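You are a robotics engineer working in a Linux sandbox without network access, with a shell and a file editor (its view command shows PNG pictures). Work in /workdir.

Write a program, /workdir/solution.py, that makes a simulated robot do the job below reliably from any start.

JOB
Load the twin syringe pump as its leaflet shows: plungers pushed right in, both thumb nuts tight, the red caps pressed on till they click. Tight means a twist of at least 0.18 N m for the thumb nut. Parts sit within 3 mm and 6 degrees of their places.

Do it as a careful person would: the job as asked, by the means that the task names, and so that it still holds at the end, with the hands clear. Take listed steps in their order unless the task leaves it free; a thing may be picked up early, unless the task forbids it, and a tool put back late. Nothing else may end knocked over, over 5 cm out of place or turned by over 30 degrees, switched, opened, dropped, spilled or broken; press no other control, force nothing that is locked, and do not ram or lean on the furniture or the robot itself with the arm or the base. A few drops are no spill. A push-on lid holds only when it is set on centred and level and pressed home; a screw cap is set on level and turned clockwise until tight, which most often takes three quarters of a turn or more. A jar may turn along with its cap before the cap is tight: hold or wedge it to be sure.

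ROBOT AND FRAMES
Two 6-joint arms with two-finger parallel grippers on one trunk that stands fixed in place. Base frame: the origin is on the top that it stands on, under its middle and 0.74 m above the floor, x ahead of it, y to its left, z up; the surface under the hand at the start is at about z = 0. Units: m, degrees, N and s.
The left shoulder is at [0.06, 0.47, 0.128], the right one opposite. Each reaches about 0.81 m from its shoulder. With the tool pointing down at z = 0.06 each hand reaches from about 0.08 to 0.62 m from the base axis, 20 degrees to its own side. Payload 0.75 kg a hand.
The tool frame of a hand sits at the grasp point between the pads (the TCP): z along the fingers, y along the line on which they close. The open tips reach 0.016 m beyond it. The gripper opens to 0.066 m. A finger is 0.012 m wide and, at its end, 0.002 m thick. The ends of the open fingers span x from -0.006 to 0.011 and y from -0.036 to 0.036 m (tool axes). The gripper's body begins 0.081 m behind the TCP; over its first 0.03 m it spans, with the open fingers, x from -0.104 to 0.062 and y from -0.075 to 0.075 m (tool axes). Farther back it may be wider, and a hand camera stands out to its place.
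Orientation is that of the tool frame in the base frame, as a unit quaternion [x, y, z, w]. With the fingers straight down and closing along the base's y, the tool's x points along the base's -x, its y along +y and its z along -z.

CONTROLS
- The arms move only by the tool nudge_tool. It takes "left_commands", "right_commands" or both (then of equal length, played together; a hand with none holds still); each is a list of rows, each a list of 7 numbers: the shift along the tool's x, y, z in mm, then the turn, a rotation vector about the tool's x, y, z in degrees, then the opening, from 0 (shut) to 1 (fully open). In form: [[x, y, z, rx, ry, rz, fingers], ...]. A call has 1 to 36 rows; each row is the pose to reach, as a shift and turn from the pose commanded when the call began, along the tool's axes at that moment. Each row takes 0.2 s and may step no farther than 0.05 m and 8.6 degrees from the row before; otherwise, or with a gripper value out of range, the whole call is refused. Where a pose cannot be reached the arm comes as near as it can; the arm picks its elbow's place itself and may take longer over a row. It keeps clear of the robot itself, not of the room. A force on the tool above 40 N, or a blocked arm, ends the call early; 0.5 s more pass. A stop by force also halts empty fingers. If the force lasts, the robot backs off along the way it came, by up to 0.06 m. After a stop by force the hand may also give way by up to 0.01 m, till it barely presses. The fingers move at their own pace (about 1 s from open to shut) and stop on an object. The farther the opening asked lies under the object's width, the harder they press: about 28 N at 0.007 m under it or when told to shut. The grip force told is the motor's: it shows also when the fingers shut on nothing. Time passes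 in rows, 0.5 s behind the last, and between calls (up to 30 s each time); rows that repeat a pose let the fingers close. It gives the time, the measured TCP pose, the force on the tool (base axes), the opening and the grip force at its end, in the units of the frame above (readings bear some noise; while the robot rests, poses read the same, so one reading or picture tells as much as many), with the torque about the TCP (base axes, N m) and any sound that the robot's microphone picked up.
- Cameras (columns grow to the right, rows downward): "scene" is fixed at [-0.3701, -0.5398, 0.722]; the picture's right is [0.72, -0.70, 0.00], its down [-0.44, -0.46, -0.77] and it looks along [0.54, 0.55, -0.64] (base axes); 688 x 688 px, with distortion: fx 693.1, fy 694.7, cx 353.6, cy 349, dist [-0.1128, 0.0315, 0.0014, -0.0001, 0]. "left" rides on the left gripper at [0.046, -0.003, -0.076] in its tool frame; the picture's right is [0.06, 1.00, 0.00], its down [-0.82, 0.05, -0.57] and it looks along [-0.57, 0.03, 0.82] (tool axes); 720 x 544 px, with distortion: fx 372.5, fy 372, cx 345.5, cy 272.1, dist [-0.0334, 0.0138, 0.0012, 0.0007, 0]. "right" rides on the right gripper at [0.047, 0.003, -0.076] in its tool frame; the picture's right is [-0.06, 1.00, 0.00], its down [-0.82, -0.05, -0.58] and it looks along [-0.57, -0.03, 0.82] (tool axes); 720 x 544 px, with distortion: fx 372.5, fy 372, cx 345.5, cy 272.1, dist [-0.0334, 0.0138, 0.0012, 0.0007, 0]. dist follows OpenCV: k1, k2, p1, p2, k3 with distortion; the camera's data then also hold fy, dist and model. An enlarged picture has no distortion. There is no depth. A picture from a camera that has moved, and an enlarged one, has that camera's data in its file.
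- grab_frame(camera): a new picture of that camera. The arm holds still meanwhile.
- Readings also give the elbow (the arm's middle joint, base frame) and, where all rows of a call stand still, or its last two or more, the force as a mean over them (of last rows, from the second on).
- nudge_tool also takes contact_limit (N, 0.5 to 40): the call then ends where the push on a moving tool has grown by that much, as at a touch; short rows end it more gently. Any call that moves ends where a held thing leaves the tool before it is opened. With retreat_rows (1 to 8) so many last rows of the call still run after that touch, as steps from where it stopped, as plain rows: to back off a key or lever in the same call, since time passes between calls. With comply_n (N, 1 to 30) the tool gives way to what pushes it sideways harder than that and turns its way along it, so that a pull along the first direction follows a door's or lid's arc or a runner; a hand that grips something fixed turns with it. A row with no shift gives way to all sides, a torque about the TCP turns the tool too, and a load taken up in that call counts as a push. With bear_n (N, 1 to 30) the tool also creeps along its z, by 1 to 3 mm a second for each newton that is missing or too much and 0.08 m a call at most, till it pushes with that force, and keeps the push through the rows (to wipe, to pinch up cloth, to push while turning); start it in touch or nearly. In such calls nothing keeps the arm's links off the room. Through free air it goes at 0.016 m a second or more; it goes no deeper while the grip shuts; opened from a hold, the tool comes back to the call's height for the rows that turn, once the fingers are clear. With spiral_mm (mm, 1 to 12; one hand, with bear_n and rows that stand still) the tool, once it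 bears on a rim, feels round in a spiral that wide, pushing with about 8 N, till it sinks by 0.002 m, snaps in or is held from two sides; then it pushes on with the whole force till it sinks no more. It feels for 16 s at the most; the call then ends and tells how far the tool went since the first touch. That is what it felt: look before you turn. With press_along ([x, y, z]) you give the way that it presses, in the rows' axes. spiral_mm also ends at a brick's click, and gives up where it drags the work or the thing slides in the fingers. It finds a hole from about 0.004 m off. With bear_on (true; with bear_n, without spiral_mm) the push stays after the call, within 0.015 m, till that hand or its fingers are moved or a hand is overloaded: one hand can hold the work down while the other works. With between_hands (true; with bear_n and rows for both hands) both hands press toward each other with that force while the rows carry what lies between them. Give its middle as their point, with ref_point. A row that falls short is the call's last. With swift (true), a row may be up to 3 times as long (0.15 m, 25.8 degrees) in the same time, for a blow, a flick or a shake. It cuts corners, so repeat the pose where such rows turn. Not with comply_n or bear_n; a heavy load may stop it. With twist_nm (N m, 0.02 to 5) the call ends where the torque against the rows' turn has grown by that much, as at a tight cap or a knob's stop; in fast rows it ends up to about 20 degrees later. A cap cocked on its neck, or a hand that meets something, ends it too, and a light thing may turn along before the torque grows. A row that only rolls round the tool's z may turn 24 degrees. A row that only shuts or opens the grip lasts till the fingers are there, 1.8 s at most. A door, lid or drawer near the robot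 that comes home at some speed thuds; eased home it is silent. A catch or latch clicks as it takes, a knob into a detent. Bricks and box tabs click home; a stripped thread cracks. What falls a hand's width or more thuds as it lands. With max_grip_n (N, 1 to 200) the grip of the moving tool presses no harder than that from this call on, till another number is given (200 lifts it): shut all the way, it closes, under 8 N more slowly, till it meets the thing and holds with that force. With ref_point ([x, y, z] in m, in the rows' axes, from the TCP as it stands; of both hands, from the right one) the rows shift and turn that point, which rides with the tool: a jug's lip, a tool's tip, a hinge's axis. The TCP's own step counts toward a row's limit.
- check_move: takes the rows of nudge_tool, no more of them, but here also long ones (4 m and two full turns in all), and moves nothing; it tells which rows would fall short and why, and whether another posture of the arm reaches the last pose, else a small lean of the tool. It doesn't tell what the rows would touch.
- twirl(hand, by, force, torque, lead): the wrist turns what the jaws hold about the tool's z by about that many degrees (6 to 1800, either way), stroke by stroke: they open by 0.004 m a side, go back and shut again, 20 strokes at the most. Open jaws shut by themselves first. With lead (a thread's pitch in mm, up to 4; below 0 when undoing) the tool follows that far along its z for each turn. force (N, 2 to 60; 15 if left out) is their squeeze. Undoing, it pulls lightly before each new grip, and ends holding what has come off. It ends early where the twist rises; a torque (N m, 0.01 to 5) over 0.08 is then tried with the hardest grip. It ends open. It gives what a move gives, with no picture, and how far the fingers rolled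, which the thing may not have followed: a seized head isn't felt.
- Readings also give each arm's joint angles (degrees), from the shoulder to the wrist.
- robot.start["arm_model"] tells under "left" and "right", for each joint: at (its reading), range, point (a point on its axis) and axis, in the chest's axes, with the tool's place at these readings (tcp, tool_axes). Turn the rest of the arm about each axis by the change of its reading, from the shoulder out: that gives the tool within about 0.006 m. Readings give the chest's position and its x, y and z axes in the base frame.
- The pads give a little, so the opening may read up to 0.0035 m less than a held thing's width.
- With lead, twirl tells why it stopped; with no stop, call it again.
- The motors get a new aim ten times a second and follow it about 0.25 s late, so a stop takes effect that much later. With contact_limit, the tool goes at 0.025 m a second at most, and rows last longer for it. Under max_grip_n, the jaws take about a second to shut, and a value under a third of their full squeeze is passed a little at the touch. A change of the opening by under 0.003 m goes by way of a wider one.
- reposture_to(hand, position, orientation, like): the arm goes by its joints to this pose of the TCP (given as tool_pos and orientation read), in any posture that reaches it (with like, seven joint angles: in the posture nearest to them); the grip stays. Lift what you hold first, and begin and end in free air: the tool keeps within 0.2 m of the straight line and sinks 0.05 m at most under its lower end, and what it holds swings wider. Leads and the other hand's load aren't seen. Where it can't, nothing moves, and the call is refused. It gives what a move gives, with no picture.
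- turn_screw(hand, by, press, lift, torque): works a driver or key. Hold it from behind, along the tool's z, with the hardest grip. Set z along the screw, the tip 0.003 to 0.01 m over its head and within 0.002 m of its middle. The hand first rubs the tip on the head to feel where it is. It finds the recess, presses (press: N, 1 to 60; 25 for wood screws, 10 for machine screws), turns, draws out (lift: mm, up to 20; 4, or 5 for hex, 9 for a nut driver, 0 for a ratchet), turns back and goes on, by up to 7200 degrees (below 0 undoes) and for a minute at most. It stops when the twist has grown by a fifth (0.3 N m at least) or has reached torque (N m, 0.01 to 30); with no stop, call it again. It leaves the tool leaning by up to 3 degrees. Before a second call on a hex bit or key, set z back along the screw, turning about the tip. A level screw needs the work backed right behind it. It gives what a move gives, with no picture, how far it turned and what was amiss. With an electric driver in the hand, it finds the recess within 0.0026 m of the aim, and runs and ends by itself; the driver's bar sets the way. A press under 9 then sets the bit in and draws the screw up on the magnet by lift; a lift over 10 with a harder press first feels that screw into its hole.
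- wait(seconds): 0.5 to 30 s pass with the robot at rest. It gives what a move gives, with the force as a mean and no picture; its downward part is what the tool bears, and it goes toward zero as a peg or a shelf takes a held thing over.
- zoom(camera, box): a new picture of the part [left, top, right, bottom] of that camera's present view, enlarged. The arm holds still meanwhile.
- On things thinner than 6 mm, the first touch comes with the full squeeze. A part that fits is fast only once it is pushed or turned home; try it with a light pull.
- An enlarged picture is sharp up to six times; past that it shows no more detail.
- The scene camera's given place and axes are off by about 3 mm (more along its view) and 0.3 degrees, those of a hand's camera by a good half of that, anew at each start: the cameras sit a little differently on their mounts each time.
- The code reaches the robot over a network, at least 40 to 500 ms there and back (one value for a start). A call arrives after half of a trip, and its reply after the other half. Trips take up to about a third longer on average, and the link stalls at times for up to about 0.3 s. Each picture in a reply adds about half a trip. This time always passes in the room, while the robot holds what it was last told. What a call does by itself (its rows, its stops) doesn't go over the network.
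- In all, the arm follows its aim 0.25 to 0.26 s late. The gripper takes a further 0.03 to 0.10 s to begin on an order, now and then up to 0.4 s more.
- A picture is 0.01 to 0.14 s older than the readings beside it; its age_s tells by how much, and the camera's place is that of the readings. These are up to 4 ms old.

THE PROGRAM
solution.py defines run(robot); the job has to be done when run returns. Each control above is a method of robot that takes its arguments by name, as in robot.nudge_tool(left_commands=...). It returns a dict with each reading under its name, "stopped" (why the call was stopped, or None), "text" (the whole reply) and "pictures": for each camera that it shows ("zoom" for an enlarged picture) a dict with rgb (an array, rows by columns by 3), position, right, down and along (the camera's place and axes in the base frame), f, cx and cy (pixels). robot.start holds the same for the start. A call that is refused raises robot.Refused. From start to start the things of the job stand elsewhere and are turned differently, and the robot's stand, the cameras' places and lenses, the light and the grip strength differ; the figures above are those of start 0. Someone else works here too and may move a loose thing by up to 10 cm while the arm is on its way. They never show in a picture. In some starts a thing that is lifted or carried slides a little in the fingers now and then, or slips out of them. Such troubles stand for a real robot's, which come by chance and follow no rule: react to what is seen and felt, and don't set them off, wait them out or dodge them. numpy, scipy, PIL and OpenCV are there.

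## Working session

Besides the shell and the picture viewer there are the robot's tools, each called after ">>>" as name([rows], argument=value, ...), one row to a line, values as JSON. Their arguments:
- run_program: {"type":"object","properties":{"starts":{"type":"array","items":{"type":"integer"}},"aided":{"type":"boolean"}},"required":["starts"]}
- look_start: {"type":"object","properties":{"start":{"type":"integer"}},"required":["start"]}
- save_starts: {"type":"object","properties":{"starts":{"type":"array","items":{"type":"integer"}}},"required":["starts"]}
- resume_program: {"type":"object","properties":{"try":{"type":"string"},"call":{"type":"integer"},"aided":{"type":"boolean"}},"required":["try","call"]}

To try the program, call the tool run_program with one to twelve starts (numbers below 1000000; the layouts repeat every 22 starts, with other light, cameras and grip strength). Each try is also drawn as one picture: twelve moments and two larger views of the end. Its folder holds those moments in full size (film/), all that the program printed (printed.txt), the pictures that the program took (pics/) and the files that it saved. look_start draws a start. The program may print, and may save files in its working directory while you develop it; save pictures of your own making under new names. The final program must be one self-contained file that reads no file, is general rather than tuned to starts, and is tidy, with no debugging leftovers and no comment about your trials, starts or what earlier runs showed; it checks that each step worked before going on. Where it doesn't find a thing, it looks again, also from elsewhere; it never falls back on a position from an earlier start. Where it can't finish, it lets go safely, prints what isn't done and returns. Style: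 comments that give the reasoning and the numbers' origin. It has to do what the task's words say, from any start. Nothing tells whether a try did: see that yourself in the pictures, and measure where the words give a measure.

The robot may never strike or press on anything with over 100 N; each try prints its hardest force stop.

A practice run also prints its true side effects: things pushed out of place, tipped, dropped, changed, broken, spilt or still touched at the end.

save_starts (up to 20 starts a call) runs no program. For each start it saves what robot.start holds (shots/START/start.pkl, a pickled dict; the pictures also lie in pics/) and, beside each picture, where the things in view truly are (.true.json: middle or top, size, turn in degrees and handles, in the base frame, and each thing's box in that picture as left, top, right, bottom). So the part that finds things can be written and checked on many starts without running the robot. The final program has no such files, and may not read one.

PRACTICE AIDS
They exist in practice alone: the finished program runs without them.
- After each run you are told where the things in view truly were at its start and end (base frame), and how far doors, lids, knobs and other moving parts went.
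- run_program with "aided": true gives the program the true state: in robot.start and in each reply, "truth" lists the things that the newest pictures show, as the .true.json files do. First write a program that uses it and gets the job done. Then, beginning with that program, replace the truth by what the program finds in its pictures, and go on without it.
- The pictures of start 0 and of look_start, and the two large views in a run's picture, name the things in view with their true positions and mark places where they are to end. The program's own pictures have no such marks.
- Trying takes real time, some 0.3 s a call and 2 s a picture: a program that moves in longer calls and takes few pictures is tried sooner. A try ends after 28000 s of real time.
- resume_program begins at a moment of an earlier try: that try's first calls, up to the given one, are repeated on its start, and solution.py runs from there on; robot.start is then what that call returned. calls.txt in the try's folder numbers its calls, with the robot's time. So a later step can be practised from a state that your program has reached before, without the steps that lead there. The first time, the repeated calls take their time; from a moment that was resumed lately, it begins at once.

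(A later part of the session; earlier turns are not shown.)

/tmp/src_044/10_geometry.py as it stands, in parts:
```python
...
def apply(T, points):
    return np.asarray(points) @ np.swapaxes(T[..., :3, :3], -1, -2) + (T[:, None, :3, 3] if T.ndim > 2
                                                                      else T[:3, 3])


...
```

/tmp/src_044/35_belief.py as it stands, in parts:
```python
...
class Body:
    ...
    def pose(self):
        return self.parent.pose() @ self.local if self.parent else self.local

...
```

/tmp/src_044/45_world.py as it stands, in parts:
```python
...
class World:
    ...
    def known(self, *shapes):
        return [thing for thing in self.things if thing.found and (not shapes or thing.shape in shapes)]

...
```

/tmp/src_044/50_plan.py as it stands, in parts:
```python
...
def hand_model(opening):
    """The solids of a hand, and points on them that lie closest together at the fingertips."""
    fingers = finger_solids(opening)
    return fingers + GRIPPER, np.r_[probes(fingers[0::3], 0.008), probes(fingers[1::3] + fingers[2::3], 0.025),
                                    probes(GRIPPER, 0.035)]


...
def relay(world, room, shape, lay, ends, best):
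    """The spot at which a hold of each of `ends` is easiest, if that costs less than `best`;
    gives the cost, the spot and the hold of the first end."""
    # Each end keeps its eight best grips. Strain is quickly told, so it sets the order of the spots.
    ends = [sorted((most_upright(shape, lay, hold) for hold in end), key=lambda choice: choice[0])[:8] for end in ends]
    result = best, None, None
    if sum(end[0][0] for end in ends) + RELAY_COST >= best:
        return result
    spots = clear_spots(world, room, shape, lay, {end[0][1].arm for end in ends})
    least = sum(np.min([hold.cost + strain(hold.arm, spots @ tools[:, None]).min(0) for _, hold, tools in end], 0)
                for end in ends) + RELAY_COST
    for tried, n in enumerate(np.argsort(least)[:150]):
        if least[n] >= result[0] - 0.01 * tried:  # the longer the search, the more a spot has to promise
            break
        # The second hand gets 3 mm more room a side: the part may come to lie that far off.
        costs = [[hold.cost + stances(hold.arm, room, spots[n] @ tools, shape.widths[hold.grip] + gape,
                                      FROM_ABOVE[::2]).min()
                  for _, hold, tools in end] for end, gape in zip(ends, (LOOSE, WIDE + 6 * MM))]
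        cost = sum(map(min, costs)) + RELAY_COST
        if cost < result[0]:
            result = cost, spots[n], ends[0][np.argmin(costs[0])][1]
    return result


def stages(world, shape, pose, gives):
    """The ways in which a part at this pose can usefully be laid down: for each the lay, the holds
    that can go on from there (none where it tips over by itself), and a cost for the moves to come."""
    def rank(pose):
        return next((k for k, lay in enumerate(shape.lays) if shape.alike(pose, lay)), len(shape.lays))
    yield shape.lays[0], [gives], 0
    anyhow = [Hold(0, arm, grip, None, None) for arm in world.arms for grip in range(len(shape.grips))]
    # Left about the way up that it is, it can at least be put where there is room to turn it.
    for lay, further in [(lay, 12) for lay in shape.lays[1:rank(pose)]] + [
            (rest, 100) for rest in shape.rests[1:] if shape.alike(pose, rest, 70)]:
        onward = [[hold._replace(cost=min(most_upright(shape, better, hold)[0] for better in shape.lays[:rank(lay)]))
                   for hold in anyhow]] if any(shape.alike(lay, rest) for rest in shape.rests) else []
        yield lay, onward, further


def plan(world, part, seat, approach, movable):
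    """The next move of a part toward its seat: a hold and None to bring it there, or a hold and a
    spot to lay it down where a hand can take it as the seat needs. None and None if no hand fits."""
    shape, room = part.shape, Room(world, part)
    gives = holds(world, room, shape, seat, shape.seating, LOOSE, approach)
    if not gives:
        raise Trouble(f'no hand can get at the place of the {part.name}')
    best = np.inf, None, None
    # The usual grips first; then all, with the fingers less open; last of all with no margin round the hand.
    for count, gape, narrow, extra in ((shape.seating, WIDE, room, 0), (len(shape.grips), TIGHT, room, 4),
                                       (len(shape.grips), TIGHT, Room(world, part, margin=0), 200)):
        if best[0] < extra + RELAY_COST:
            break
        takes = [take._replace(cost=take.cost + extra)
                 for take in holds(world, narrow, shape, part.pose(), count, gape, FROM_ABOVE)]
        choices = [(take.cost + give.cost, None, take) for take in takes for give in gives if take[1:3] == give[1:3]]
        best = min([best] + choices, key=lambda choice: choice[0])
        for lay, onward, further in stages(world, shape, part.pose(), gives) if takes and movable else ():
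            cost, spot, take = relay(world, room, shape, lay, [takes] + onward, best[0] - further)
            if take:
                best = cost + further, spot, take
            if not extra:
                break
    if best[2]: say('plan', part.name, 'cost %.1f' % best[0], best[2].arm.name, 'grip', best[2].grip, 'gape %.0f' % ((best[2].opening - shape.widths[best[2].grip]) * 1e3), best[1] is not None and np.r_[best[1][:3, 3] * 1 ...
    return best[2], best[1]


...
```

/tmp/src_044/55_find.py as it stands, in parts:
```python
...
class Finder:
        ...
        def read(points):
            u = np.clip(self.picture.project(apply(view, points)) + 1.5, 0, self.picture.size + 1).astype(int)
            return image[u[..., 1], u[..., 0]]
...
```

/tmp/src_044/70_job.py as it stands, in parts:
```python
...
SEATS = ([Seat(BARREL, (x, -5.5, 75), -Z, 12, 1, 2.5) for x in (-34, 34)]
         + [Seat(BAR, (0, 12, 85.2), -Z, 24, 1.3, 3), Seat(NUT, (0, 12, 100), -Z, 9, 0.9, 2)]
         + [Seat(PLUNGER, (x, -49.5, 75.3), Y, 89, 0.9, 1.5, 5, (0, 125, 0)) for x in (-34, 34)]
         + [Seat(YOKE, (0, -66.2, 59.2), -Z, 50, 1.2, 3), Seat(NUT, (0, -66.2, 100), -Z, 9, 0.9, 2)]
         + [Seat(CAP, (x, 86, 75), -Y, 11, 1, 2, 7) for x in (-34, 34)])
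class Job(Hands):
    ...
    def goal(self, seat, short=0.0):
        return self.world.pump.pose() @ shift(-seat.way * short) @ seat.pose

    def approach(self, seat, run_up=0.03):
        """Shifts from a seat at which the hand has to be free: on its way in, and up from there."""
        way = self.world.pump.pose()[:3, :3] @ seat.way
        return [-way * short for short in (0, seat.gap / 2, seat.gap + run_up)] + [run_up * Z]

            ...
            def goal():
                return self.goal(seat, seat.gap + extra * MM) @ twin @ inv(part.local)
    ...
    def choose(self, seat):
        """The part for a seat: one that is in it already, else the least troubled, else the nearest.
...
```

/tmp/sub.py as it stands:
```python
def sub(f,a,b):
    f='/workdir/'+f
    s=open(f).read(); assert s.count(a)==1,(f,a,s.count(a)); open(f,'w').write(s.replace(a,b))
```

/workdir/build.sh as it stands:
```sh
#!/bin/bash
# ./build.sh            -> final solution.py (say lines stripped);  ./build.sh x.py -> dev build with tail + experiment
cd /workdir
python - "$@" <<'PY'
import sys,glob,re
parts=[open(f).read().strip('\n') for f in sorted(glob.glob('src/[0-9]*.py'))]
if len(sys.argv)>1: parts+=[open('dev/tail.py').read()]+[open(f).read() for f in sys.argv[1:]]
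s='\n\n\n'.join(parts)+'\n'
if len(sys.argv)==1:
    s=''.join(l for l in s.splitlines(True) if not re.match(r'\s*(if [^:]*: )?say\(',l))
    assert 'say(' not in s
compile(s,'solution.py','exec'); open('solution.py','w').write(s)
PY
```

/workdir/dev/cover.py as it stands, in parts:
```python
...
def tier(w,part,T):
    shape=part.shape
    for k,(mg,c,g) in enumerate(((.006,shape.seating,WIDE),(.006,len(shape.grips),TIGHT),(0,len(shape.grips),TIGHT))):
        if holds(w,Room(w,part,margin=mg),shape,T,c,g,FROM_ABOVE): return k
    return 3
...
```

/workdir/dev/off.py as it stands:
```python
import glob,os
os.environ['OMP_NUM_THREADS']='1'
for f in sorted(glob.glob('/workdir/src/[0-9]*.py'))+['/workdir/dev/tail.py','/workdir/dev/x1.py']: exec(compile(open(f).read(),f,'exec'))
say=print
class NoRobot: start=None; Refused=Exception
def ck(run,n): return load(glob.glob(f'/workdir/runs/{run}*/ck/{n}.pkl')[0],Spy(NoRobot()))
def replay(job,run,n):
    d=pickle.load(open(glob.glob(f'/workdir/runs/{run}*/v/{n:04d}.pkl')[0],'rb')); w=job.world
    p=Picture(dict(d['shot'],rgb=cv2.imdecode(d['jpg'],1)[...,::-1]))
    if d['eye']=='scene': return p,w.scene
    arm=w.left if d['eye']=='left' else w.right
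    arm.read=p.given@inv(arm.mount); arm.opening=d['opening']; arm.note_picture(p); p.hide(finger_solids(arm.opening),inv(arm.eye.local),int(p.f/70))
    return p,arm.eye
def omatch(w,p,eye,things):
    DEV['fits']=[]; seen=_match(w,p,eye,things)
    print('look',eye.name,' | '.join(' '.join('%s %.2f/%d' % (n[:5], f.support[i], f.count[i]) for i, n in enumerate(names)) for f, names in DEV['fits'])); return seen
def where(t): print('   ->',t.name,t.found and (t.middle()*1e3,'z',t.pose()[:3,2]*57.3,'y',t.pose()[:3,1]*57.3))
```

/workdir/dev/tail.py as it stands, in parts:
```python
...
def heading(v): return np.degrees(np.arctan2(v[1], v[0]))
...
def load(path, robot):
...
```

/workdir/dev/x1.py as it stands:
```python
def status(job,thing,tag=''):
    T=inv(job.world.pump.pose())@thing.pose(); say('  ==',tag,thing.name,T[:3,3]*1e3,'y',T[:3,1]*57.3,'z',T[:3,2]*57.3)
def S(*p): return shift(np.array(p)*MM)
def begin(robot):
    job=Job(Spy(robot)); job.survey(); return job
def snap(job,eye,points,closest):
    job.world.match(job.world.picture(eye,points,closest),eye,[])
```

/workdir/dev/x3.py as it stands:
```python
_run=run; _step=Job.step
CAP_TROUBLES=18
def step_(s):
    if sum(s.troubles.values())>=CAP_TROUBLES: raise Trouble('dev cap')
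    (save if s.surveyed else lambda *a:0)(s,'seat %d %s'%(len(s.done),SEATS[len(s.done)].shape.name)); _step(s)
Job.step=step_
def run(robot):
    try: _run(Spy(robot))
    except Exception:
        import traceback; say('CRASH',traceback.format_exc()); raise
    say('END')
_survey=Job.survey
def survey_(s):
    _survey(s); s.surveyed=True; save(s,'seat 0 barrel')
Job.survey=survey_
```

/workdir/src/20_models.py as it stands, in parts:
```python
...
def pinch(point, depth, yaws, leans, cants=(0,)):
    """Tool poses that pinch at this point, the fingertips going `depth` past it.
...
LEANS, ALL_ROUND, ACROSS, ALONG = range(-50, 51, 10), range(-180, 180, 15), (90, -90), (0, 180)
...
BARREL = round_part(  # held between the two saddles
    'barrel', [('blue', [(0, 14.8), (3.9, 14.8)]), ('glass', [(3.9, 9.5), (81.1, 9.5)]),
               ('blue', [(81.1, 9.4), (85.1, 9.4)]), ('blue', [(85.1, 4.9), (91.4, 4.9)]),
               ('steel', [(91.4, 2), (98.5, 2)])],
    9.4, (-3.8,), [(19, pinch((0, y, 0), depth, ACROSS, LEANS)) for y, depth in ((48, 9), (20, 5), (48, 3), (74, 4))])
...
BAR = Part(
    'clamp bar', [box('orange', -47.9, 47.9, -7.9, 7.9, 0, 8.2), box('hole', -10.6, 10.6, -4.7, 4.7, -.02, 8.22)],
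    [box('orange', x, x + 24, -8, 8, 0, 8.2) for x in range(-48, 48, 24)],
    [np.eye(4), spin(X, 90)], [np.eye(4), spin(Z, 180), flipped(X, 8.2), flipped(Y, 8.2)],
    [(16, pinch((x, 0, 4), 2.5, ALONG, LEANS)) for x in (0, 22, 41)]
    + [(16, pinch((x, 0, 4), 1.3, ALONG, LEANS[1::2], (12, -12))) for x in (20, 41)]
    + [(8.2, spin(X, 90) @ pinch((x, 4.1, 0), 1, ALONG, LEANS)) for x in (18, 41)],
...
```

```bash
cd /workdir/dev && cat > /tmp/e5.py <<'EOF'
from sub import sub
sub('src/20_models.py',"pinch((x, 0, 4), 1.3, ALONG, LEANS[1::2], (12, -12))","pinch((x, 0, 4), 0.8, ALONG, LEANS[1::2], (12, -12))")
sub('src/50_plan.py','''    for tried, n in enumerate(np.argsort(least)[:150]):
''','''    order = np.argsort(least)
    for tried, n in enumerate(np.r_[order[:150], order[150::7]]):  # past the likeliest, samples will do
''')
sub('src/50_plan.py','''def stages(world, shape, pose, gives):''','''def stages(world, shape, pose, taker, gives):''')
sub('src/50_plan.py','''    # Left about the way up that it is, it can at least be put where there is room to turn it.
''','''    # From a tight place it can at least be put where the same hand has room for a usual grip,
    yield shape.lays[0], [[hold for hold in anyhow if hold.arm is taker and hold.grip < shape.seating]], 90
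    # or, left about the way up that it is, where there is room to turn it.
''')
sub('src/50_plan.py','''        for lay, onward, further in stages(world, shape, part.pose(), gives) if takes and movable else ():
''','''        taker = min(takes, key=lambda take: take.cost).arm if takes and movable else None
        for lay, onward, further in stages(world, shape, part.pose(), taker, gives) if taker else ():
''')
EOF
PYTHONPATH=. python /tmp/e5.py; cat > /tmp/t30.py <<'EOF'
exec(open('/workdir/dev/off.py').read())
import time
np.set_printoptions(precision=1, suppress=True, linewidth=200)
pts=hand_model(.026)[1]
print([round(apply(g,pts)[:,2].min()*1e3,1) for g in BAR.grips[66:106]])
for r,n in (('047_start17',26),('047_start61',38),('047_start39',28)):
  for seated in (0,1):
    job=ck(r,n); w=job.world; seat=SEATS[2]; bar=w.known(BAR)[0]
    if seated:
        for b,s in zip(w.known(BARREL),SEATS): b.local=job.goal(s)
    t=time.time(); h,s=plan(w,bar,job.goal(seat),job.approach(seat),True); print(r,seated,'%.1f s'%(time.time()-t))
EOF
python /tmp/t30.py; python l.py 047_start61 88 112 "ground" | cut -c1-220
```

```text
[np.float64(0.3), np.float64(0.3), np.float64(0.5), np.float64(0.5), np.float64(0.2), np.float64(0.2), np.float64(-0.2), np.float64(-0.2), np.float64(-1.0), np.float64(-1.0), np.float64(0.3), np.float64(0.3), np.float64(0.5), np.float64(0.5), np.float64(0.2), np.float64(0.2), np.float64(-0.2), np.float64(-0.2), np.float64(-1.0), np.float64(-1.0), np.float64(0.3), np.float64(0.3), np.float64(0.5), np.float64(0.5), np.float64(0.2), np.float64(0.2), np.float64(-0.2), np.float64(-0.2), np.float64(-1.0), np.float64(-1.0), np.float64(0.3), np.float64(0.3), np.float64(0.5), np.float64(0.5), np.float64(0.2), np.float64(0.2), np.float64(-0.2), np.float64(-0.2), np.float64(-1.0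), np.float64(-1.0)]
plan clamp bar cost 17.7 right grip 103 gape 6 [295.   0.   0.   0.   0.   1.]
047_start17 0 2.3 s
plan clamp bar cost 16.4 right grip 103 gape 6 [ 107.3 -117.    24.1   -0.     0.     1. ]
047_start17 1 2.3 s
plan clamp bar cost 104.5 right grip 88 gape 6 [ 400. -400.    0.    0.    0.    1.]
047_start61 0 7.7 s
plan clamp bar cost 14.2 right grip 88 gape 6 [ 103.3 -112.2   24.1    0.    -0.     1. ]
047_start61 1 1.4 s
plan clamp bar cost 16.2 right grip 103 gape 6 [295.  40.   0.   0.   0.   1.]
047_start39 0 2.9 s
plan clamp bar cost 14.5 right grip 88 gape 6 [ 102.7 -114.5   24.2   -0.     0.     1. ]
047_start39 1 2.5 s
[88] look right clamp 0.81/137 cam [-0.8 -0.2 -2.1  0.  -0.2 -0.3] 0.0s
[90]    settle stands on something [ 2.6  0.4 -4.4] [-17.5  -5.4  33.4]
[97] look right clamp 0.84/131 cam [ 0.4 -0.5 -0.   0.1 -0.1 -0.2] 0.0s
[99]    settle stands on something [ 0.3 -0.1 -3.8] [-7.  -5.7 29.4]
[104] look right clamp 0.84/129 cam [ 0.   0.1 -0.2 -0.1 -0.1 -0.3] 0.0s
[106]    settle stands on something [ 0.2 -0.2 -3.9] [-4.8 -2.1 24.6]
[112] look right clamp 0.83/130 cam [ 0.1  0.1 -0.5 -0.  -0.1 -0.2] 0.0s
[112] TROUBLE the fingers do not get round the clamp bar
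```

```bash
cd /workdir/dev && cat > chain.py <<'EOF'
# chain.py secs seatno...: whole planner (plan -> lay -> plan ...) on the random poses of cover.py
import sys
__name__='x'
exec(open('/workdir/dev/cover.py').read())
for seatno in map(int,sys.argv[2:]):
    out=pickle.load(open(f'/tmp/cover_{seatno}.pkl','rb')); jobs={}; t0=time.time(); res=collections.Counter(); rng=np.random.default_rng(0)
    hard=[o for o in out if o[3]>=1]; easy=[o for o in out if o[3]==0]
    order=[o for pair in zip(hard,easy) for o in pair]; slow=0
    for r,n,T,t in order:
        if time.time()-t0>float(sys.argv[1]): break
        if (r,n) not in jobs: jobs[r,n]=ck(r,n)
        job=jobs[r,n]; w=job.world; seat=SEATS[seatno]
        if not hasattr(job,'P'): job.P=job.choose(seat)
        part=job.P; part.local=T; part.parent=None; steps=[]
        for k in range(6):
            t1=time.time(); h,spot=plan(w,part,job.goal(seat),job.approach(seat),True); slow=max(slow,time.time()-t1)
            if h is None: steps.append('none' if k or tier(w,part,T)<3 else 'notake'); break
            if spot is None: steps.append('ok'); break
            steps.append('lay'); part.local=spot
        res[min(t,1),' '.join(steps)]+=1
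        if steps[-1] not in('ok','notake'):
            m=apply(T,part.shape.middle); print(' ',part.name,r,n,m*1e3,'yaw %.0f'%heading(T[:3,0]),t,steps,flush=True)
    print(SEATS[seatno].shape.name,'hard',len(hard),'of',len(out),sorted(res.items()),'slowest %.0f'%slow,flush=True)
EOF
python chain.py 180 2 7 8 > /tmp/o2.txt 2>&1 & python chain.py 170 6 4 1 > /tmp/o3.txt 2>&1; wait; cat /tmp/o2.txt /tmp/o3.txt
```

```text
clamp bar hard 285 of 1792 [((0, 'lay ok'), 32), ((0, 'ok'), 11), ((1, 'lay ok'), 38), ((1, 'notake'), 3), ((1, 'ok'), 2)] slowest 5
  thumb nut 044_start72 548 [  -7.  -366.6    7. ] yaw 23 2 ['none']
thumb nut hard 139 of 482 [((0, 'lay ok'), 10), ((0, 'ok'), 77), ((1, 'lay ok'), 76), ((1, 'none'), 1), ((1, 'notake'), 8), ((1, 'ok'), 3)] slowest 6
cap hard 45 of 361 [((0, 'lay lay ok'), 2), ((0, 'lay ok'), 28), ((0, 'ok'), 12), ((1, 'lay ok'), 26), ((1, 'notake'), 5), ((1, 'ok'), 11)] slowest 6
yoke hard 326 of 2609 [((0, 'lay ok'), 38), ((0, 'ok'), 115), ((1, 'lay ok'), 142), ((1, 'ok'), 12)] slowest 2
plunger hard 66 of 232 [((0, 'lay ok'), 11), ((0, 'ok'), 48), ((1, 'lay lay ok'), 1), ((1, 'lay ok'), 44), ((1, 'notake'), 1), ((1, 'ok'), 14)] slowest 5
barrel hard 35 of 250 [((0, 'lay ok'), 26), ((0, 'ok'), 9), ((1, 'lay ok'), 27), ((1, 'notake'), 3), ((1, 'ok'), 5)] slowest 4
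```

```bash
cd /workdir && rm -rf /tmp/src_048 && cp -r src /tmp/src_048 && ./build.sh dev/x1.py dev/x3.py && python -c "import ast;ast.parse(open('solution.py').read())"
```

```text
(no output)
```

>>> run_program(starts=[83,99,100,101,102,103,104,105,106,107,108,109])

```text
start 83: the program ran to its end; ended at 1185 s after 870 calls; force stops 0; side effects: none; picture: runs/048_start83/film.png
truly, at the start (base frame, m): syringe pump middle [0.18, 0.12, 0.056], turned -90.0 degrees; syringe barrel middle [0.08, -0.114, 0.029], turned -94.0 degrees; plunger middle [0.185, -0.116, 0.029], turned -93.0 degrees; syringe barrel middle [0.13, -0.113, 0.029], turned -93.0 degrees; plunger middle [0.235, -0.116, 0.029], turned -76.0 degrees; clamp bar middle [0.052, -0.327, 0.015], turned -93.0 degrees; pusher yoke middle [0.208, -0.381, 0.025], turned 15.0 degrees; tip cap middle [0.08, -0.225, 0.029], turned 0.0 degrees; thumb nut middle [0.181, -0.234, 0.017], turned 20.0 degrees; tip cap middle [0.125, -0.225, 0.029], turned 0.0 degrees; thumb nut middle [0.297, -0.284, 0.007], turned 176.0 degrees; blue collection tube middle [0.311, -0.552, 0.043], turned -90.0 degrees; red collection tube middle [0.355, -0.552, 0.043], turned -90.0 degrees; extraction cartridge middle [0.313, -0.599, 0.043], turned -90.0 degrees; extraction cartridge middle [0.355, -0.598, 0.043], turned -90.0 degrees; yellow collection tube middle [0.267, -0.552, 0.043], turned -90.0 degrees
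truly, at the end (base frame, m): syringe pump middle [0.18, 0.12, 0.056], turned -90.0 degrees; syringe barrel middle [0.214, 0.164, 0.082], turned -98.0 degrees; plunger middle [0.146, 0.133, 0.081], turned -90.0 degrees; syringe barrel middle [0.146, 0.164, 0.082], turned -92.0 degrees; plunger middle [0.214, 0.133, 0.081], turned -92.0 degrees; clamp bar middle [0.18, 0.132, 0.096], turned 90.0 degrees; pusher yoke middle [0.18, 0.062, 0.083], turned -91.0 degrees; tip cap middle [0.214, 0.216, 0.082], turned 0.0 degrees; thumb nut middle [0.18, 0.132, 0.107], turned -7.0 degrees; tip cap middle [0.146, 0.217, 0.082], turned -179.0 degrees; thumb nut middle [0.18, 0.054, 0.108], turned -98.0 degrees; blue collection tube middle [0.311, -0.552, 0.043], turned -90.0 degrees; red collection tube middle [0.355, -0.552, 0.043], turned -90.0 degrees; yellow collection tube middle [0.267, -0.552, 0.043], turned -90.0 degrees; extraction cartridge middle [0.313, -0.599, 0.043], turned -90.0 degrees; extraction cartridge middle [0.355, -0.598, 0.043], turned -90.0 degrees

start 99: the program ran to its end; ended at 1389 s after 835 calls; force stops 0; side effects: none; picture: runs/048_start99/film.png
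truly, at the start (base frame, m): syringe pump middle [0.18, 0.12, 0.056], turned -90.0 degrees; syringe barrel middle [0.076, -0.111, 0.029], turned -94.0 degrees; plunger middle [0.181, -0.113, 0.029], turned -88.0 degrees; syringe barrel middle [0.126, -0.11, 0.029], turned -92.0 degrees; plunger middle [0.231, -0.113, 0.029], turned -71.0 degrees; clamp bar middle [0.084, -0.299, 0.015], turned 57.0 degrees; pusher yoke middle [0.218, -0.402, 0.023], turned 116.0 degrees; tip cap middle [0.076, -0.222, 0.029], turned 0.0 degrees; thumb nut middle [0.181, -0.222, 0.017], turned 90.0 degrees; tip cap middle [0.121, -0.222, 0.029], turned 0.0 degrees; thumb nut middle [0.303, -0.211, 0.007], turned -135.0 degrees; green collection tube middle [0.399, -0.552, 0.043], turned -90.0 degrees; red collection tube middle [0.355, -0.552, 0.043], turned -90.0 degrees; vacuum gauge middle [0.449, -0.552, 0.03], turned -90.0 degrees; extraction cartridge middle [0.399, -0.6, 0.043], turned -90.0 degrees; blue collection tube middle [0.311, -0.552, 0.043], turned -90.0 degrees
truly, at the end (base frame, m): syringe pump middle [0.18, 0.12, 0.056], turned -90.0 degrees; syringe barrel middle [0.214, 0.164, 0.082], turned -79.0 degrees; plunger middle [0.146, 0.133, 0.081], turned -91.0 degrees; syringe barrel middle [0.146, 0.164, 0.082], turned -94.0 degrees; plunger middle [0.214, 0.133, 0.081], turned -87.0 degrees; clamp bar middle [0.181, 0.132, 0.096], turned 90.0 degrees; pusher yoke middle [0.179, 0.063, 0.083], turned -90.0 degrees; tip cap middle [0.214, 0.217, 0.082], turned -180.0 degrees; thumb nut middle [0.18, 0.132, 0.107], turned 29.0 degrees; tip cap middle [0.146, 0.217, 0.082], turned 0.0 degrees; thumb nut middle [0.18, 0.054, 0.108], turned -150.0 degrees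; blue collection tube middle [0.311, -0.552, 0.043], turned -90.0 degrees; red collection tube middle [0.355, -0.552, 0.043], turned -90.0 degrees; yellow collection tube middle [0.267, -0.552, 0.043], turned -90.0 degrees; extraction cartridge middle [0.313, -0.599, 0.043], turned -90.0 degrees; extraction cartridge middle [0.355, -0.598, 0.043], turned -90.0 degrees

start 100: the program ran to its end; ended at 1372 s after 850 calls; force stops 0; side effects: none; picture: runs/048_start100/film.png
truly, at the start (base frame, m): syringe pump middle [0.13, 0.07, 0.056], turned -90.0 degrees; syringe barrel middle [0.007, -0.152, 0.029], turned -89.0 degrees; plunger middle [0.112, -0.15, 0.029], turned -63.0 degrees; syringe barrel middle [0.057, -0.15, 0.029], turned -88.0 degrees; plunger middle [0.162, -0.148, 0.029], turned -51.0 degrees; clamp bar middle [0.075, -0.327, 0.015], turned 48.0 degrees; pusher yoke middle [0.206, -0.372, 0.028], turned -46.0 degrees; tip cap middle [0.012, -0.263, 0.029], turned 3.0 degrees; thumb nut middle [0.114, -0.241, 0.017], turned 179.0 degrees; tip cap middle [0.057, -0.261, 0.029], turned 3.0 degrees; thumb nut middle [0.261, -0.239, 0.007], turned 29.0 degrees; vacuum gauge middle [0.399, -0.602, 0.03], turned -90.0 degrees; green collection tube middle [0.349, -0.602, 0.043], turned -90.0 degrees; extraction cartridge middle [0.349, -0.65, 0.043], turned -90.0 degrees; vent plug middle [0.399, -0.651, 0.026], turned -90.0 degrees; extraction cartridge middle [0.305, -0.648, 0.043], turned -90.0 degrees
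truly, at the end (base frame, m): syringe pump middle [0.13, 0.07, 0.056], turned -90.0 degrees; syringe barrel middle [0.164, 0.115, 0.082], turned -97.0 degrees; plunger middle [0.096, 0.084, 0.081], turned -90.0 degrees; syringe barrel middle [0.096, 0.115, 0.082], turned -91.0 degrees; plunger middle [0.164, 0.084, 0.081], turned -92.0 degrees; clamp bar middle [0.131, 0.081, 0.096], turned 90.0 degrees; pusher yoke middle [0.131, 0.012, 0.083], turned -90.0 degrees; tip cap middle [0.164, 0.168, 0.082], turned -180.0 degrees; thumb nut middle [0.13, 0.082, 0.107], turned -177.0 degrees; tip cap middle [0.096, 0.168, 0.082], turned -1.0 degrees; thumb nut middle [0.13, 0.004, 0.108], turned 60.0 degrees; red collection tube middle [0.305, -0.602, 0.043], turned -90.0 degrees; green collection tube middle [0.349, -0.602, 0.043], turned -90.0 degrees; blue collection tube middle [0.261, -0.602, 0.043], turned -90.0 degrees; vacuum gauge middle [0.399, -0.602, 0.03], turned -90.0 degrees; extraction cartridge middle [0.305, -0.648, 0.043], turned -90.0 degrees
trying again: the barrel sits in the hand so that it cannot go to its place

start 101: the program ran to its end; ended at 1346 s after 900 calls; force stops 0; side effects: none; picture: runs/048_start101/film.png
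truly, at the start (base frame, m): syringe pump middle [0.18, 0.12, 0.056], turned -90.0 degrees; syringe barrel middle [0.08, -0.114, 0.029], turned -95.0 degrees; plunger middle [0.185, -0.117, 0.029], turned -105.0 degrees; syringe barrel middle [0.13, -0.114, 0.029], turned -94.0 degrees; plunger middle [0.235, -0.117, 0.029], turned -83.0 degrees; clamp bar middle [0.075, -0.283, 0.015], turned 119.0 degrees; pusher yoke middle [0.309, -0.329, 0.022], turned 172.0 degrees; tip cap middle [0.08, -0.225, 0.029], turned 0.0 degrees; thumb nut middle [0.163, -0.217, 0.017], turned 35.0 degrees; tip cap middle [0.125, -0.225, 0.029], turned 0.0 degrees; thumb nut middle [0.286, -0.191, 0.007], turned 48.0 degrees; blue collection tube middle [0.311, -0.552, 0.043], turned -90.0 degrees; red collection tube middle [0.355, -0.552, 0.043], turned -90.0 degrees; yellow collection tube middle [0.267, -0.552, 0.043], turned -90.0 degrees; green collection tube middle [0.399, -0.552, 0.043], turned -90.0 degrees; extraction cartridge middle [0.313, -0.599, 0.043], turned -90.0 degrees
truly, at the end (base frame, m): syringe pump middle [0.18, 0.119, 0.056], turned -90.0 degrees; syringe barrel middle [0.214, 0.163, 0.082], turned -95.0 degrees; plunger middle [0.146, 0.133, 0.081], turned -92.0 degrees; syringe barrel middle [0.146, 0.164, 0.082], turned -98.0 degrees; plunger middle [0.214, 0.132, 0.081], turned -92.0 degrees; clamp bar middle [0.18, 0.132, 0.096], turned -90.0 degrees; pusher yoke middle [0.18, 0.062, 0.083], turned -90.0 degrees; tip cap middle [0.214, 0.216, 0.082], turned -1.0 degrees; thumb nut middle [0.18, 0.053, 0.108], turned 36.0 degrees; tip cap middle [0.146, 0.216, 0.082], turned 0.0 degrees; thumb nut middle [0.18, 0.131, 0.107], turned 1.0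 degrees; blue collection tube middle [0.311, -0.552, 0.043], turned -90.0 degrees; red collection tube middle [0.355, -0.552, 0.043], turned -90.0 degrees; yellow collection tube middle [0.267, -0.552, 0.043], turned -90.0 degrees; extraction cartridge middle [0.313, -0.599, 0.043], turned -90.0 degrees; extraction cartridge middle [0.355, -0.598, 0.043], turned -90.0 degrees
trying again: the picture does not show the yoke as expected

start 102: the program ran to its end; ended at 1442 s after 931 calls; force stops 0; side effects: none; picture: runs/048_start102/film.png
truly, at the start (base frame, m): syringe pump middle [0.18, 0.12, 0.056], turned -90.0 degrees; syringe barrel middle [0.09, -0.133, 0.029], turned -95.0 degrees; plunger middle [0.195, -0.138, 0.029], turned -85.0 degrees; syringe barrel middle [0.14, -0.134, 0.029], turned -94.0 degrees; plunger middle [0.245, -0.139, 0.029], turned -67.0 degrees; clamp bar middle [-0.01, -0.258, 0.005], turned -55.0 degrees; pusher yoke middle [0.223, -0.419, 0.024], turned -41.0 degrees; tip cap middle [0.088, -0.244, 0.029], turned -1.0 degrees; thumb nut middle [0.173, -0.282, 0.017], turned -109.0 degrees; tip cap middle [0.133, -0.245, 0.029], turned -1.0 degrees; thumb nut middle [0.289, -0.283, 0.012], turned -91.0 degrees; green collection tube middle [0.399, -0.552, 0.043], turned -90.0 degrees; red collection tube middle [0.355, -0.552, 0.043], turned -90.0 degrees; vacuum gauge middle [0.449, -0.552, 0.03], turned -90.0 degrees; extraction cartridge middle [0.399, -0.6, 0.043], turned -90.0 degrees; blue collection tube middle [0.311, -0.552, 0.043], turned -90.0 degrees
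truly, at the end (base frame, m): syringe pump middle [0.18, 0.118, 0.056], turned -91.0 degrees; syringe barrel middle [0.214, 0.161, 0.082], turned -95.0 degrees; plunger middle [0.146, 0.131, 0.081], turned -91.0 degrees; syringe barrel middle [0.146, 0.162, 0.082], turned -92.0 degrees; plunger middle [0.214, 0.13, 0.081], turned -92.0 degrees; clamp bar middle [0.18, 0.129, 0.096], turned 90.0 degrees; pusher yoke middle [0.179, 0.06, 0.083], turned -90.0 degrees; tip cap middle [0.215, 0.214, 0.082], turned -1.0 degrees; thumb nut middle [0.18, 0.13, 0.107], turned 161.0 degrees; tip cap middle [0.147, 0.215, 0.082], turned 180.0 degrees; thumb nut middle [0.179, 0.052, 0.108], turned 110.0 degrees; blue collection tube middle [0.311, -0.552, 0.043], turned -90.0 degrees; red collection tube middle [0.355, -0.552, 0.043], turned -90.0 degrees; yellow collection tube middle [0.267, -0.552, 0.043], turned -90.0 degrees; extraction cartridge middle [0.313, -0.599, 0.043], turned -90.0 degrees; extraction cartridge middle [0.355, -0.598, 0.043], turned -90.0 degrees
trying again: the picture does not show the thumb nut as expected
trying again: the picture does not show the thumb nut as expected

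start 103: the program ran to its end; ended at 1223 s after 900 calls; force stops 0; side effects: none; picture: runs/048_start103/film.png
truly, at the start (base frame, m): syringe pump middle [0.18, 0.22, 0.056], turned -90.0 degrees; syringe barrel middle [0.091, -0.006, 0.029], turned -93.0 degrees; plunger middle [0.196, -0.008, 0.029], turned -76.0 degrees; syringe barrel middle [0.141, -0.005, 0.029], turned -92.0 degrees; plunger middle [0.246, -0.008, 0.029], turned -57.0 degrees; clamp bar middle [-0.004, -0.152, 0.005], turned -30.0 degrees; pusher yoke middle [0.336, -0.159, 0.023], turned -108.0 degrees; tip cap middle [0.091, -0.117, 0.029], turned 0.0 degrees; thumb nut middle [0.17, -0.21, 0.017], turned 7.0 degrees; tip cap middle [0.136, -0.117, 0.029], turned 0.0 degrees; thumb nut middle [0.246, -0.117, 0.017], turned 90.0 degrees; parts board middle [0.171, -0.097, 0.013], turned -90.0 degrees; syringe pump leaflet middle [0.457, 0.244, 0.133], turned -92.0 degrees; yellow collection tube middle [0.267, -0.452, 0.043], turned -90.0 degrees; red collection tube middle [0.355, -0.452, 0.043], turned -90.0 degrees; green collection tube middle [0.399, -0.452, 0.043], turned -90.0 degrees
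truly, at the end (base frame, m): syringe pump middle [0.177, 0.226, 0.056], turned -91.0 degrees; syringe barrel middle [0.212, 0.27, 0.082], turned 179.0 degrees; plunger middle [0.144, 0.239, 0.081], turned -90.0 degrees; syringe barrel middle [0.144, 0.271, 0.082], turned -87.0 degrees; plunger middle [0.212, 0.238, 0.081], turned -2.0 degrees; clamp bar middle [0.178, 0.238, 0.096], turned 90.0 degrees; pusher yoke middle [0.176, 0.168, 0.083], turned -91.0 degrees; tip cap middle [0.213, 0.322, 0.082], turned -1.0 degrees; thumb nut middle [0.176, 0.16, 0.108], turned -86.0 degrees; tip cap middle [0.145, 0.324, 0.082], turned -1.0 degrees; thumb nut middle [0.178, 0.238, 0.107], turned 67.0 degrees; extraction cartridge middle [0.313, -0.499, 0.043], turned -90.0 degrees; extraction cartridge middle [0.355, -0.498, 0.043], turned -90.0 degrees; extraction cartridge middle [0.269, -0.499, 0.043], turned -90.0 degrees; blue collection tube middle [0.311, -0.452, 0.043], turned -90.0 degrees; extraction cartridge middle [0.399, -0.5, 0.043], turned -90.0 degrees
trying again: the left arm was stopped on its way: out of reach, approached as far as the arm can: row 3 (row 3: the arm would meet the robot's body; short by 0.005 m and 0.0 degrees)
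trying again: the right arm was stopped on its way: out of reach, approached as far as the arm can: row 3 (row 3: the arm would meet the robot's body; short by 0.007 m and 0.0 degrees)

start 104: the program ran to its end; ended at 1381 s after 838 calls; force stops 0; side effects: none; picture: runs/048_start104/film.png
truly, at the start (base frame, m): syringe pump middle [0.18, 0.12, 0.056], turned -90.0 degrees; syringe barrel middle [0.087, -0.103, 0.029], turned -96.0 degrees; plunger middle [0.192, -0.107, 0.029], turned -121.0 degrees; syringe barrel middle [0.137, -0.104, 0.029], turned -94.0 degrees; plunger middle [0.242, -0.107, 0.029], turned -100.0 degrees; clamp bar middle [0.25, -0.453, 0.005], turned 19.0 degrees; pusher yoke middle [0.006, -0.239, 0.023], turned 65.0 degrees; tip cap middle [0.086, -0.215, 0.029], turned 0.0 degrees; thumb nut middle [0.165, -0.27, 0.017], turned -93.0 degrees; tip cap middle [0.131, -0.215, 0.029], turned 0.0 degrees; thumb nut middle [0.315, -0.285, 0.007], turned 149.0 degrees; red collection tube middle [0.355, -0.552, 0.043], turned -90.0 degrees; blue collection tube middle [0.311, -0.552, 0.043], turned -90.0 degrees; green collection tube middle [0.399, -0.552, 0.043], turned -90.0 degrees; extraction cartridge middle [0.355, -0.598, 0.043], turned -90.0 degrees; vacuum gauge middle [0.449, -0.552, 0.03], turned -90.0 degrees
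truly, at the end (base frame, m): syringe pump middle [0.18, 0.12, 0.056], turned -90.0 degrees; syringe barrel middle [0.214, 0.164, 0.082], turned -101.0 degrees; plunger middle [0.146, 0.133, 0.081], turned -92.0 degrees; syringe barrel middle [0.146, 0.164, 0.082], turned -99.0 degrees; plunger middle [0.214, 0.133, 0.081], turned -93.0 degrees; clamp bar middle [0.18, 0.132, 0.096], turned -90.0 degrees; pusher yoke middle [0.18, 0.062, 0.083], turned -90.0 degrees; tip cap middle [0.214, 0.217, 0.082], turned 0.0 degrees; thumb nut middle [0.18, 0.132, 0.107], turned 52.0 degrees; tip cap middle [0.146, 0.217, 0.082], turned 0.0 degrees; thumb nut middle [0.18, 0.054, 0.108], turned -164.0 degrees; blue collection tube middle [0.311, -0.552, 0.043], turned -90.0 degrees; yellow collection tube middle [0.267, -0.552, 0.043], turned -90.0 degrees; extraction cartridge middle [0.313, -0.599, 0.043], turned -90.0 degrees; red collection tube middle [0.355, -0.552, 0.043], turned -90.0 degrees; extraction cartridge middle [0.269, -0.599, 0.043], turned -90.0 degrees
truly, parts that move: brown carton right bottom flap turns from 90 (shut) to 0 (open) degrees: -0 at the start, -0 to -0 on the way, -0 at the end; brown carton back bottom flap turns from 90 (shut) to 0 (open) degrees: 0 at the start, 0 to 0 on the way, 0 at the end; brown carton front bottom flap turns from 90 (shut) to 0 (open) degrees: 0 at the start, 0 to 0 on the way, 0 at the end

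start 105: the program ran to its end; ended at 1806 s after 1156 calls; force stops 0; side effects: none; picture: runs/048_start105/film.png
truly, at the start (base frame, m): syringe pump middle [0.18, 0.12, 0.056], turned -90.0 degrees; syringe barrel middle [0.08, -0.114, 0.029], turned -94.0 degrees; plunger middle [0.185, -0.116, 0.029], turned -93.0 degrees; syringe barrel middle [0.13, -0.113, 0.029], turned -93.0 degrees; plunger middle [0.235, -0.116, 0.029], turned -76.0 degrees; clamp bar middle [0.052, -0.327, 0.015], turned -93.0 degrees; pusher yoke middle [0.208, -0.381, 0.025], turned 15.0 degrees; tip cap middle [0.08, -0.225, 0.029], turned 0.0 degrees; thumb nut middle [0.181, -0.234, 0.017], turned 20.0 degrees; tip cap middle [0.125, -0.225, 0.029], turned 0.0 degrees; thumb nut middle [0.297, -0.284, 0.007], turned 176.0 degrees; red collection tube middle [0.355, -0.552, 0.043], turned -90.0 degrees; blue collection tube middle [0.311, -0.552, 0.043], turned -90.0 degrees; green collection tube middle [0.399, -0.552, 0.043], turned -90.0 degrees; yellow collection tube middle [0.267, -0.552, 0.043], turned -90.0 degrees; extraction cartridge middle [0.355, -0.598, 0.043], turned -90.0 degrees
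truly, at the end (base frame, m): syringe pump middle [0.18, 0.12, 0.056], turned -90.0 degrees; syringe barrel middle [0.214, 0.164, 0.082], turned -95.0 degrees; plunger middle [0.146, 0.133, 0.081], turned -91.0 degrees; syringe barrel middle [0.146, 0.164, 0.082], turned -92.0 degrees; plunger middle [0.214, 0.132, 0.081], turned -91.0 degrees; clamp bar middle [0.18, 0.132, 0.096], turned 91.0 degrees; pusher yoke middle [0.181, 0.062, 0.083], turned -90.0 degrees; tip cap middle [0.214, 0.216, 0.082], turned 0.0 degrees; thumb nut middle [0.18, 0.054, 0.108], turned 122.0 degrees; tip cap middle [0.146, 0.217, 0.082], turned 0.0 degrees; thumb nut middle [0.18, 0.132, 0.107], turned -162.0 degrees; blue collection tube middle [0.311, -0.552, 0.043], turned -90.0 degrees; red collection tube middle [0.355, -0.552, 0.043], turned -90.0 degrees; extraction cartridge middle [0.313, -0.599, 0.043], turned -90.0 degrees; yellow collection tube middle [0.267, -0.552, 0.043], turned -90.0 degrees; extraction cartridge middle [0.355, -0.598, 0.043], turned -90.0 degrees
trying again: the thumb nut is the other way round than it seemed
trying again: the picture does not show the thumb nut as expected
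trying again: the picture does not show the thumb nut as expected
trying again: the picture does not show the thumb nut as expected
trying again: the picture does not show the thumb nut as expected
trying again: the picture does not show the thumb nut as expected
trying again: there is no free way for the left arm
trying again: there is no free way for the left arm
trying again: the picture does not show the thumb nut as expected

start 106: the program ran to its end; ended at 1158 s after 823 calls; force stops 0; side effects: none; picture: runs/048_start106/film.png
truly, at the start (base frame, m): syringe pump middle [0.18, 0.12, 0.056], turned -90.0 degrees; syringe barrel middle [0.083, -0.114, 0.029], turned -90.0 degrees; plunger middle [0.188, -0.11, 0.029], turned -78.0 degrees; syringe barrel middle [0.132, -0.111, 0.029], turned -89.0 degrees; plunger middle [0.237, -0.107, 0.029], turned -64.0 degrees; clamp bar middle [0.282, -0.427, 0.005], turned -65.0 degrees; pusher yoke middle [0.235, -0.286, 0.027], turned 43.0 degrees; tip cap middle [0.09, -0.226, 0.029], turned 4.0 degrees; thumb nut middle [0.174, -0.206, 0.017], turned 153.0 degrees; tip cap middle [0.135, -0.222, 0.029], turned 4.0 degrees; thumb nut middle [0.327, -0.232, 0.007], turned 46.0 degrees; blue collection tube middle [0.311, -0.552, 0.043], turned -90.0 degrees; red collection tube middle [0.355, -0.552, 0.043], turned -90.0 degrees; yellow collection tube middle [0.267, -0.552, 0.043], turned -90.0 degrees; green collection tube middle [0.399, -0.552, 0.043], turned -90.0 degrees; extraction cartridge middle [0.313, -0.599, 0.043], turned -90.0 degrees
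truly, at the end (base frame, m): syringe pump middle [0.18, 0.121, 0.056], turned -90.0 degrees; syringe barrel middle [0.214, 0.164, 0.082], turned -94.0 degrees; plunger middle [0.146, 0.133, 0.081], turned -90.0 degrees; syringe barrel middle [0.146, 0.165, 0.082], turned -91.0 degrees; plunger middle [0.214, 0.133, 0.081], turned -91.0 degrees; clamp bar middle [0.18, 0.132, 0.096], turned 90.0 degrees; pusher yoke middle [0.179, 0.062, 0.083], turned -90.0 degrees; tip cap middle [0.214, 0.217, 0.082], turned 0.0 degrees; thumb nut middle [0.18, 0.133, 0.107], turned 104.0 degrees; tip cap middle [0.146, 0.217, 0.082], turned 0.0 degrees; thumb nut middle [0.18, 0.055, 0.108], turned 50.0 degrees; blue collection tube middle [0.311, -0.552, 0.043], turned -90.0 degrees; red collection tube middle [0.355, -0.552, 0.043], turned -90.0 degrees; yellow collection tube middle [0.267, -0.552, 0.043], turned -90.0 degrees; extraction cartridge middle [0.313, -0.599, 0.043], turned -90.0 degrees; extraction cartridge middle [0.355, -0.598, 0.043], turned -90.0 degrees
trying again: the picture does not show the yoke as expected

start 107: the program ran to its end; ended at 1118 s after 846 calls; force stops 0; side effects: none; picture: runs/048_start107/film.png
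truly, at the start (base frame, m): syringe pump middle [0.18, 0.12, 0.056], turned -90.0 degrees; syringe barrel middle [0.08, -0.114, 0.029], turned -95.0 degrees; plunger middle [0.185, -0.116, 0.029], turned -96.0 degrees; syringe barrel middle [0.13, -0.113, 0.029], turned -94.0 degrees; plunger middle [0.235, -0.116, 0.029], turned -80.0 degrees; clamp bar middle [0.352, -0.382, 0.005], turned -171.0 degrees; pusher yoke middle [0.006, -0.288, 0.017], turned 177.0 degrees; tip cap middle [0.08, -0.225, 0.029], turned 0.0 degrees; thumb nut middle [0.185, -0.225, 0.017], turned 90.0 degrees; tip cap middle [0.125, -0.225, 0.029], turned 0.0 degrees; thumb nut middle [0.297, -0.275, 0.007], turned 40.0 degrees; yellow collection tube middle [0.267, -0.552, 0.043], turned -90.0 degrees; blue collection tube middle [0.311, -0.552, 0.043], turned -90.0 degrees; red collection tube middle [0.355, -0.552, 0.043], turned -90.0 degrees; extraction cartridge middle [0.269, -0.599, 0.043], turned -90.0 degrees; extraction cartridge middle [0.313, -0.599, 0.043], turned -90.0 degrees
truly, at the end (base frame, m): syringe pump middle [0.18, 0.12, 0.056], turned -90.0 degrees; syringe barrel middle [0.214, 0.165, 0.082], turned -89.0 degrees; plunger middle [0.146, 0.133, 0.081], turned -92.0 degrees; syringe barrel middle [0.146, 0.164, 0.082], turned -98.0 degrees; plunger middle [0.214, 0.134, 0.081], turned -90.0 degrees; clamp bar middle [0.18, 0.132, 0.096], turned -90.0 degrees; pusher yoke middle [0.18, 0.062, 0.083], turned -91.0 degrees; tip cap middle [0.214, 0.217, 0.082], turned 0.0 degrees; thumb nut middle [0.18, 0.132, 0.107], turned 17.0 degrees; tip cap middle [0.146, 0.217, 0.082], turned -1.0 degrees; thumb nut middle [0.18, 0.054, 0.108], turned 130.0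 degrees; blue collection tube middle [0.311, -0.552, 0.043], turned -90.0 degrees; red collection tube middle [0.355, -0.552, 0.043], turned -90.0 degrees; extraction cartridge middle [0.313, -0.599, 0.043], turned -90.0 degrees; yellow collection tube middle [0.267, -0.552, 0.043], turned -90.0 degrees; extraction cartridge middle [0.355, -0.598, 0.043], turned -90.0 degrees

start 108: the program ran to its end; ended at 1268 s after 849 calls; force stops 0; side effects: none; picture: runs/048_start108/film.png
truly, at the start (base frame, m): syringe pump middle [0.18, 0.22, 0.056], turned -90.0 degrees; syringe barrel middle [0.105, -0.01, 0.029], turned -95.0 degrees; plunger middle [0.21, -0.016, 0.029], turned -90.0 degrees; syringe barrel middle [0.155, -0.011, 0.029], turned -94.0 degrees; plunger middle [0.26, -0.017, 0.029], turned -70.0 degrees; clamp bar middle [0.322, -0.177, 0.011], turned -78.0 degrees; pusher yoke middle [0.207, -0.315, 0.022], turned -148.0 degrees; tip cap middle [0.102, -0.121, 0.029], turned -2.0 degrees; thumb nut middle [0.206, -0.124, 0.017], turned 88.0 degrees; tip cap middle [0.146, -0.123, 0.029], turned -2.0 degrees; thumb nut middle [0.306, -0.23, 0.007], turned -132.0 degrees; syringe pump leaflet middle [0.446, 0.182, 0.133], turned -83.0 degrees; red collection tube middle [0.355, -0.452, 0.043], turned -90.0 degrees; blue collection tube middle [0.311, -0.452, 0.043], turned -90.0 degrees; green collection tube middle [0.399, -0.452, 0.043], turned -90.0 degrees; yellow collection tube middle [0.267, -0.452, 0.043], turned -90.0 degrees
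truly, at the end (base frame, m): syringe pump middle [0.179, 0.221, 0.056], turned -90.0 degrees; syringe barrel middle [0.213, 0.265, 0.082], turned -101.0 degrees; plunger middle [0.145, 0.234, 0.081], turned -91.0 degrees; syringe barrel middle [0.145, 0.266, 0.082], turned -93.0 degrees; plunger middle [0.213, 0.234, 0.081], turned -93.0 degrees; clamp bar middle [0.179, 0.233, 0.096], turned 90.0 degrees; pusher yoke middle [0.179, 0.163, 0.083], turned -91.0 degrees; tip cap middle [0.213, 0.318, 0.082], turned -1.0 degrees; thumb nut middle [0.179, 0.233, 0.107], turned 98.0 degrees; tip cap middle [0.145, 0.319, 0.082], turned 0.0 degrees; thumb nut middle [0.178, 0.155, 0.108], turned -98.0 degrees; extraction cartridge middle [0.313, -0.499, 0.043], turned -90.0 degrees; extraction cartridge middle [0.355, -0.498, 0.043], turned -90.0 degrees; extraction cartridge middle [0.269, -0.499, 0.043], turned -90.0 degrees; blue collection tube middle [0.311, -0.452, 0.043], turned -90.0 degrees; extraction cartridge middle [0.399, -0.5, 0.043], turned -90.0 degrees

start 109: the program ran to its end; ended at 1199 s after 878 calls; force stops 0; side effects: none; picture: runs/048_start109/film.png
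truly, at the start (base frame, m): syringe pump middle [0.18, 0.12, 0.056], turned -90.0 degrees; syringe barrel middle [0.08, -0.114, 0.029], turned -93.0 degrees; plunger middle [0.185, -0.117, 0.029], turned -72.0 degrees; syringe barrel middle [0.13, -0.114, 0.029], turned -92.0 degrees; plunger middle [0.235, -0.117, 0.029], turned -61.0 degrees; clamp bar middle [-0.009, -0.276, 0.005], turned 71.0 degrees; pusher yoke middle [0.268, -0.289, 0.027], turned -95.0 degrees; tip cap middle [0.08, -0.225, 0.029], turned 0.0 degrees; thumb nut middle [0.162, -0.272, 0.017], turned -25.0 degrees; tip cap middle [0.125, -0.225, 0.029], turned 0.0 degrees; thumb nut middle [0.313, -0.228, 0.007], turned 43.0 degrees; red collection tube middle [0.355, -0.552, 0.043], turned -90.0 degrees; green collection tube middle [0.399, -0.552, 0.043], turned -90.0 degrees; blue collection tube middle [0.311, -0.552, 0.043], turned -90.0 degrees; vacuum gauge middle [0.449, -0.552, 0.03], turned -90.0 degrees; extraction cartridge middle [0.355, -0.598, 0.043], turned -90.0 degrees
truly, at the end (base frame, m): syringe pump middle [0.18, 0.119, 0.056], turned -90.0 degrees; syringe barrel middle [0.214, 0.163, 0.082], turned -97.0 degrees; plunger middle [0.146, 0.132, 0.081], turned -91.0 degrees; syringe barrel middle [0.146, 0.163, 0.082], turned -91.0 degrees; plunger middle [0.214, 0.132, 0.081], turned -92.0 degrees; clamp bar middle [0.18, 0.132, 0.096], turned 90.0 degrees; pusher yoke middle [0.18, 0.061, 0.083], turned -90.0 degrees; tip cap middle [0.146, 0.216, 0.082], turned -180.0 degrees; thumb nut middle [0.18, 0.053, 0.108], turned -52.0 degrees; tip cap middle [0.214, 0.216, 0.082], turned 0.0 degrees; thumb nut middle [0.18, 0.131, 0.107], turned -85.0 degrees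; blue collection tube middle [0.311, -0.552, 0.043], turned -90.0 degrees; red collection tube middle [0.355, -0.552, 0.043], turned -90.0 degrees; yellow collection tube middle [0.267, -0.552, 0.043], turned -90.0 degrees; extraction cartridge middle [0.313, -0.599, 0.043], turned -90.0 degrees; extraction cartridge middle [0.355, -0.598, 0.043], turned -90.0 degrees
trying again: the picture does not show the cap as expected
trying again: no hand can take the cap as it lies
```

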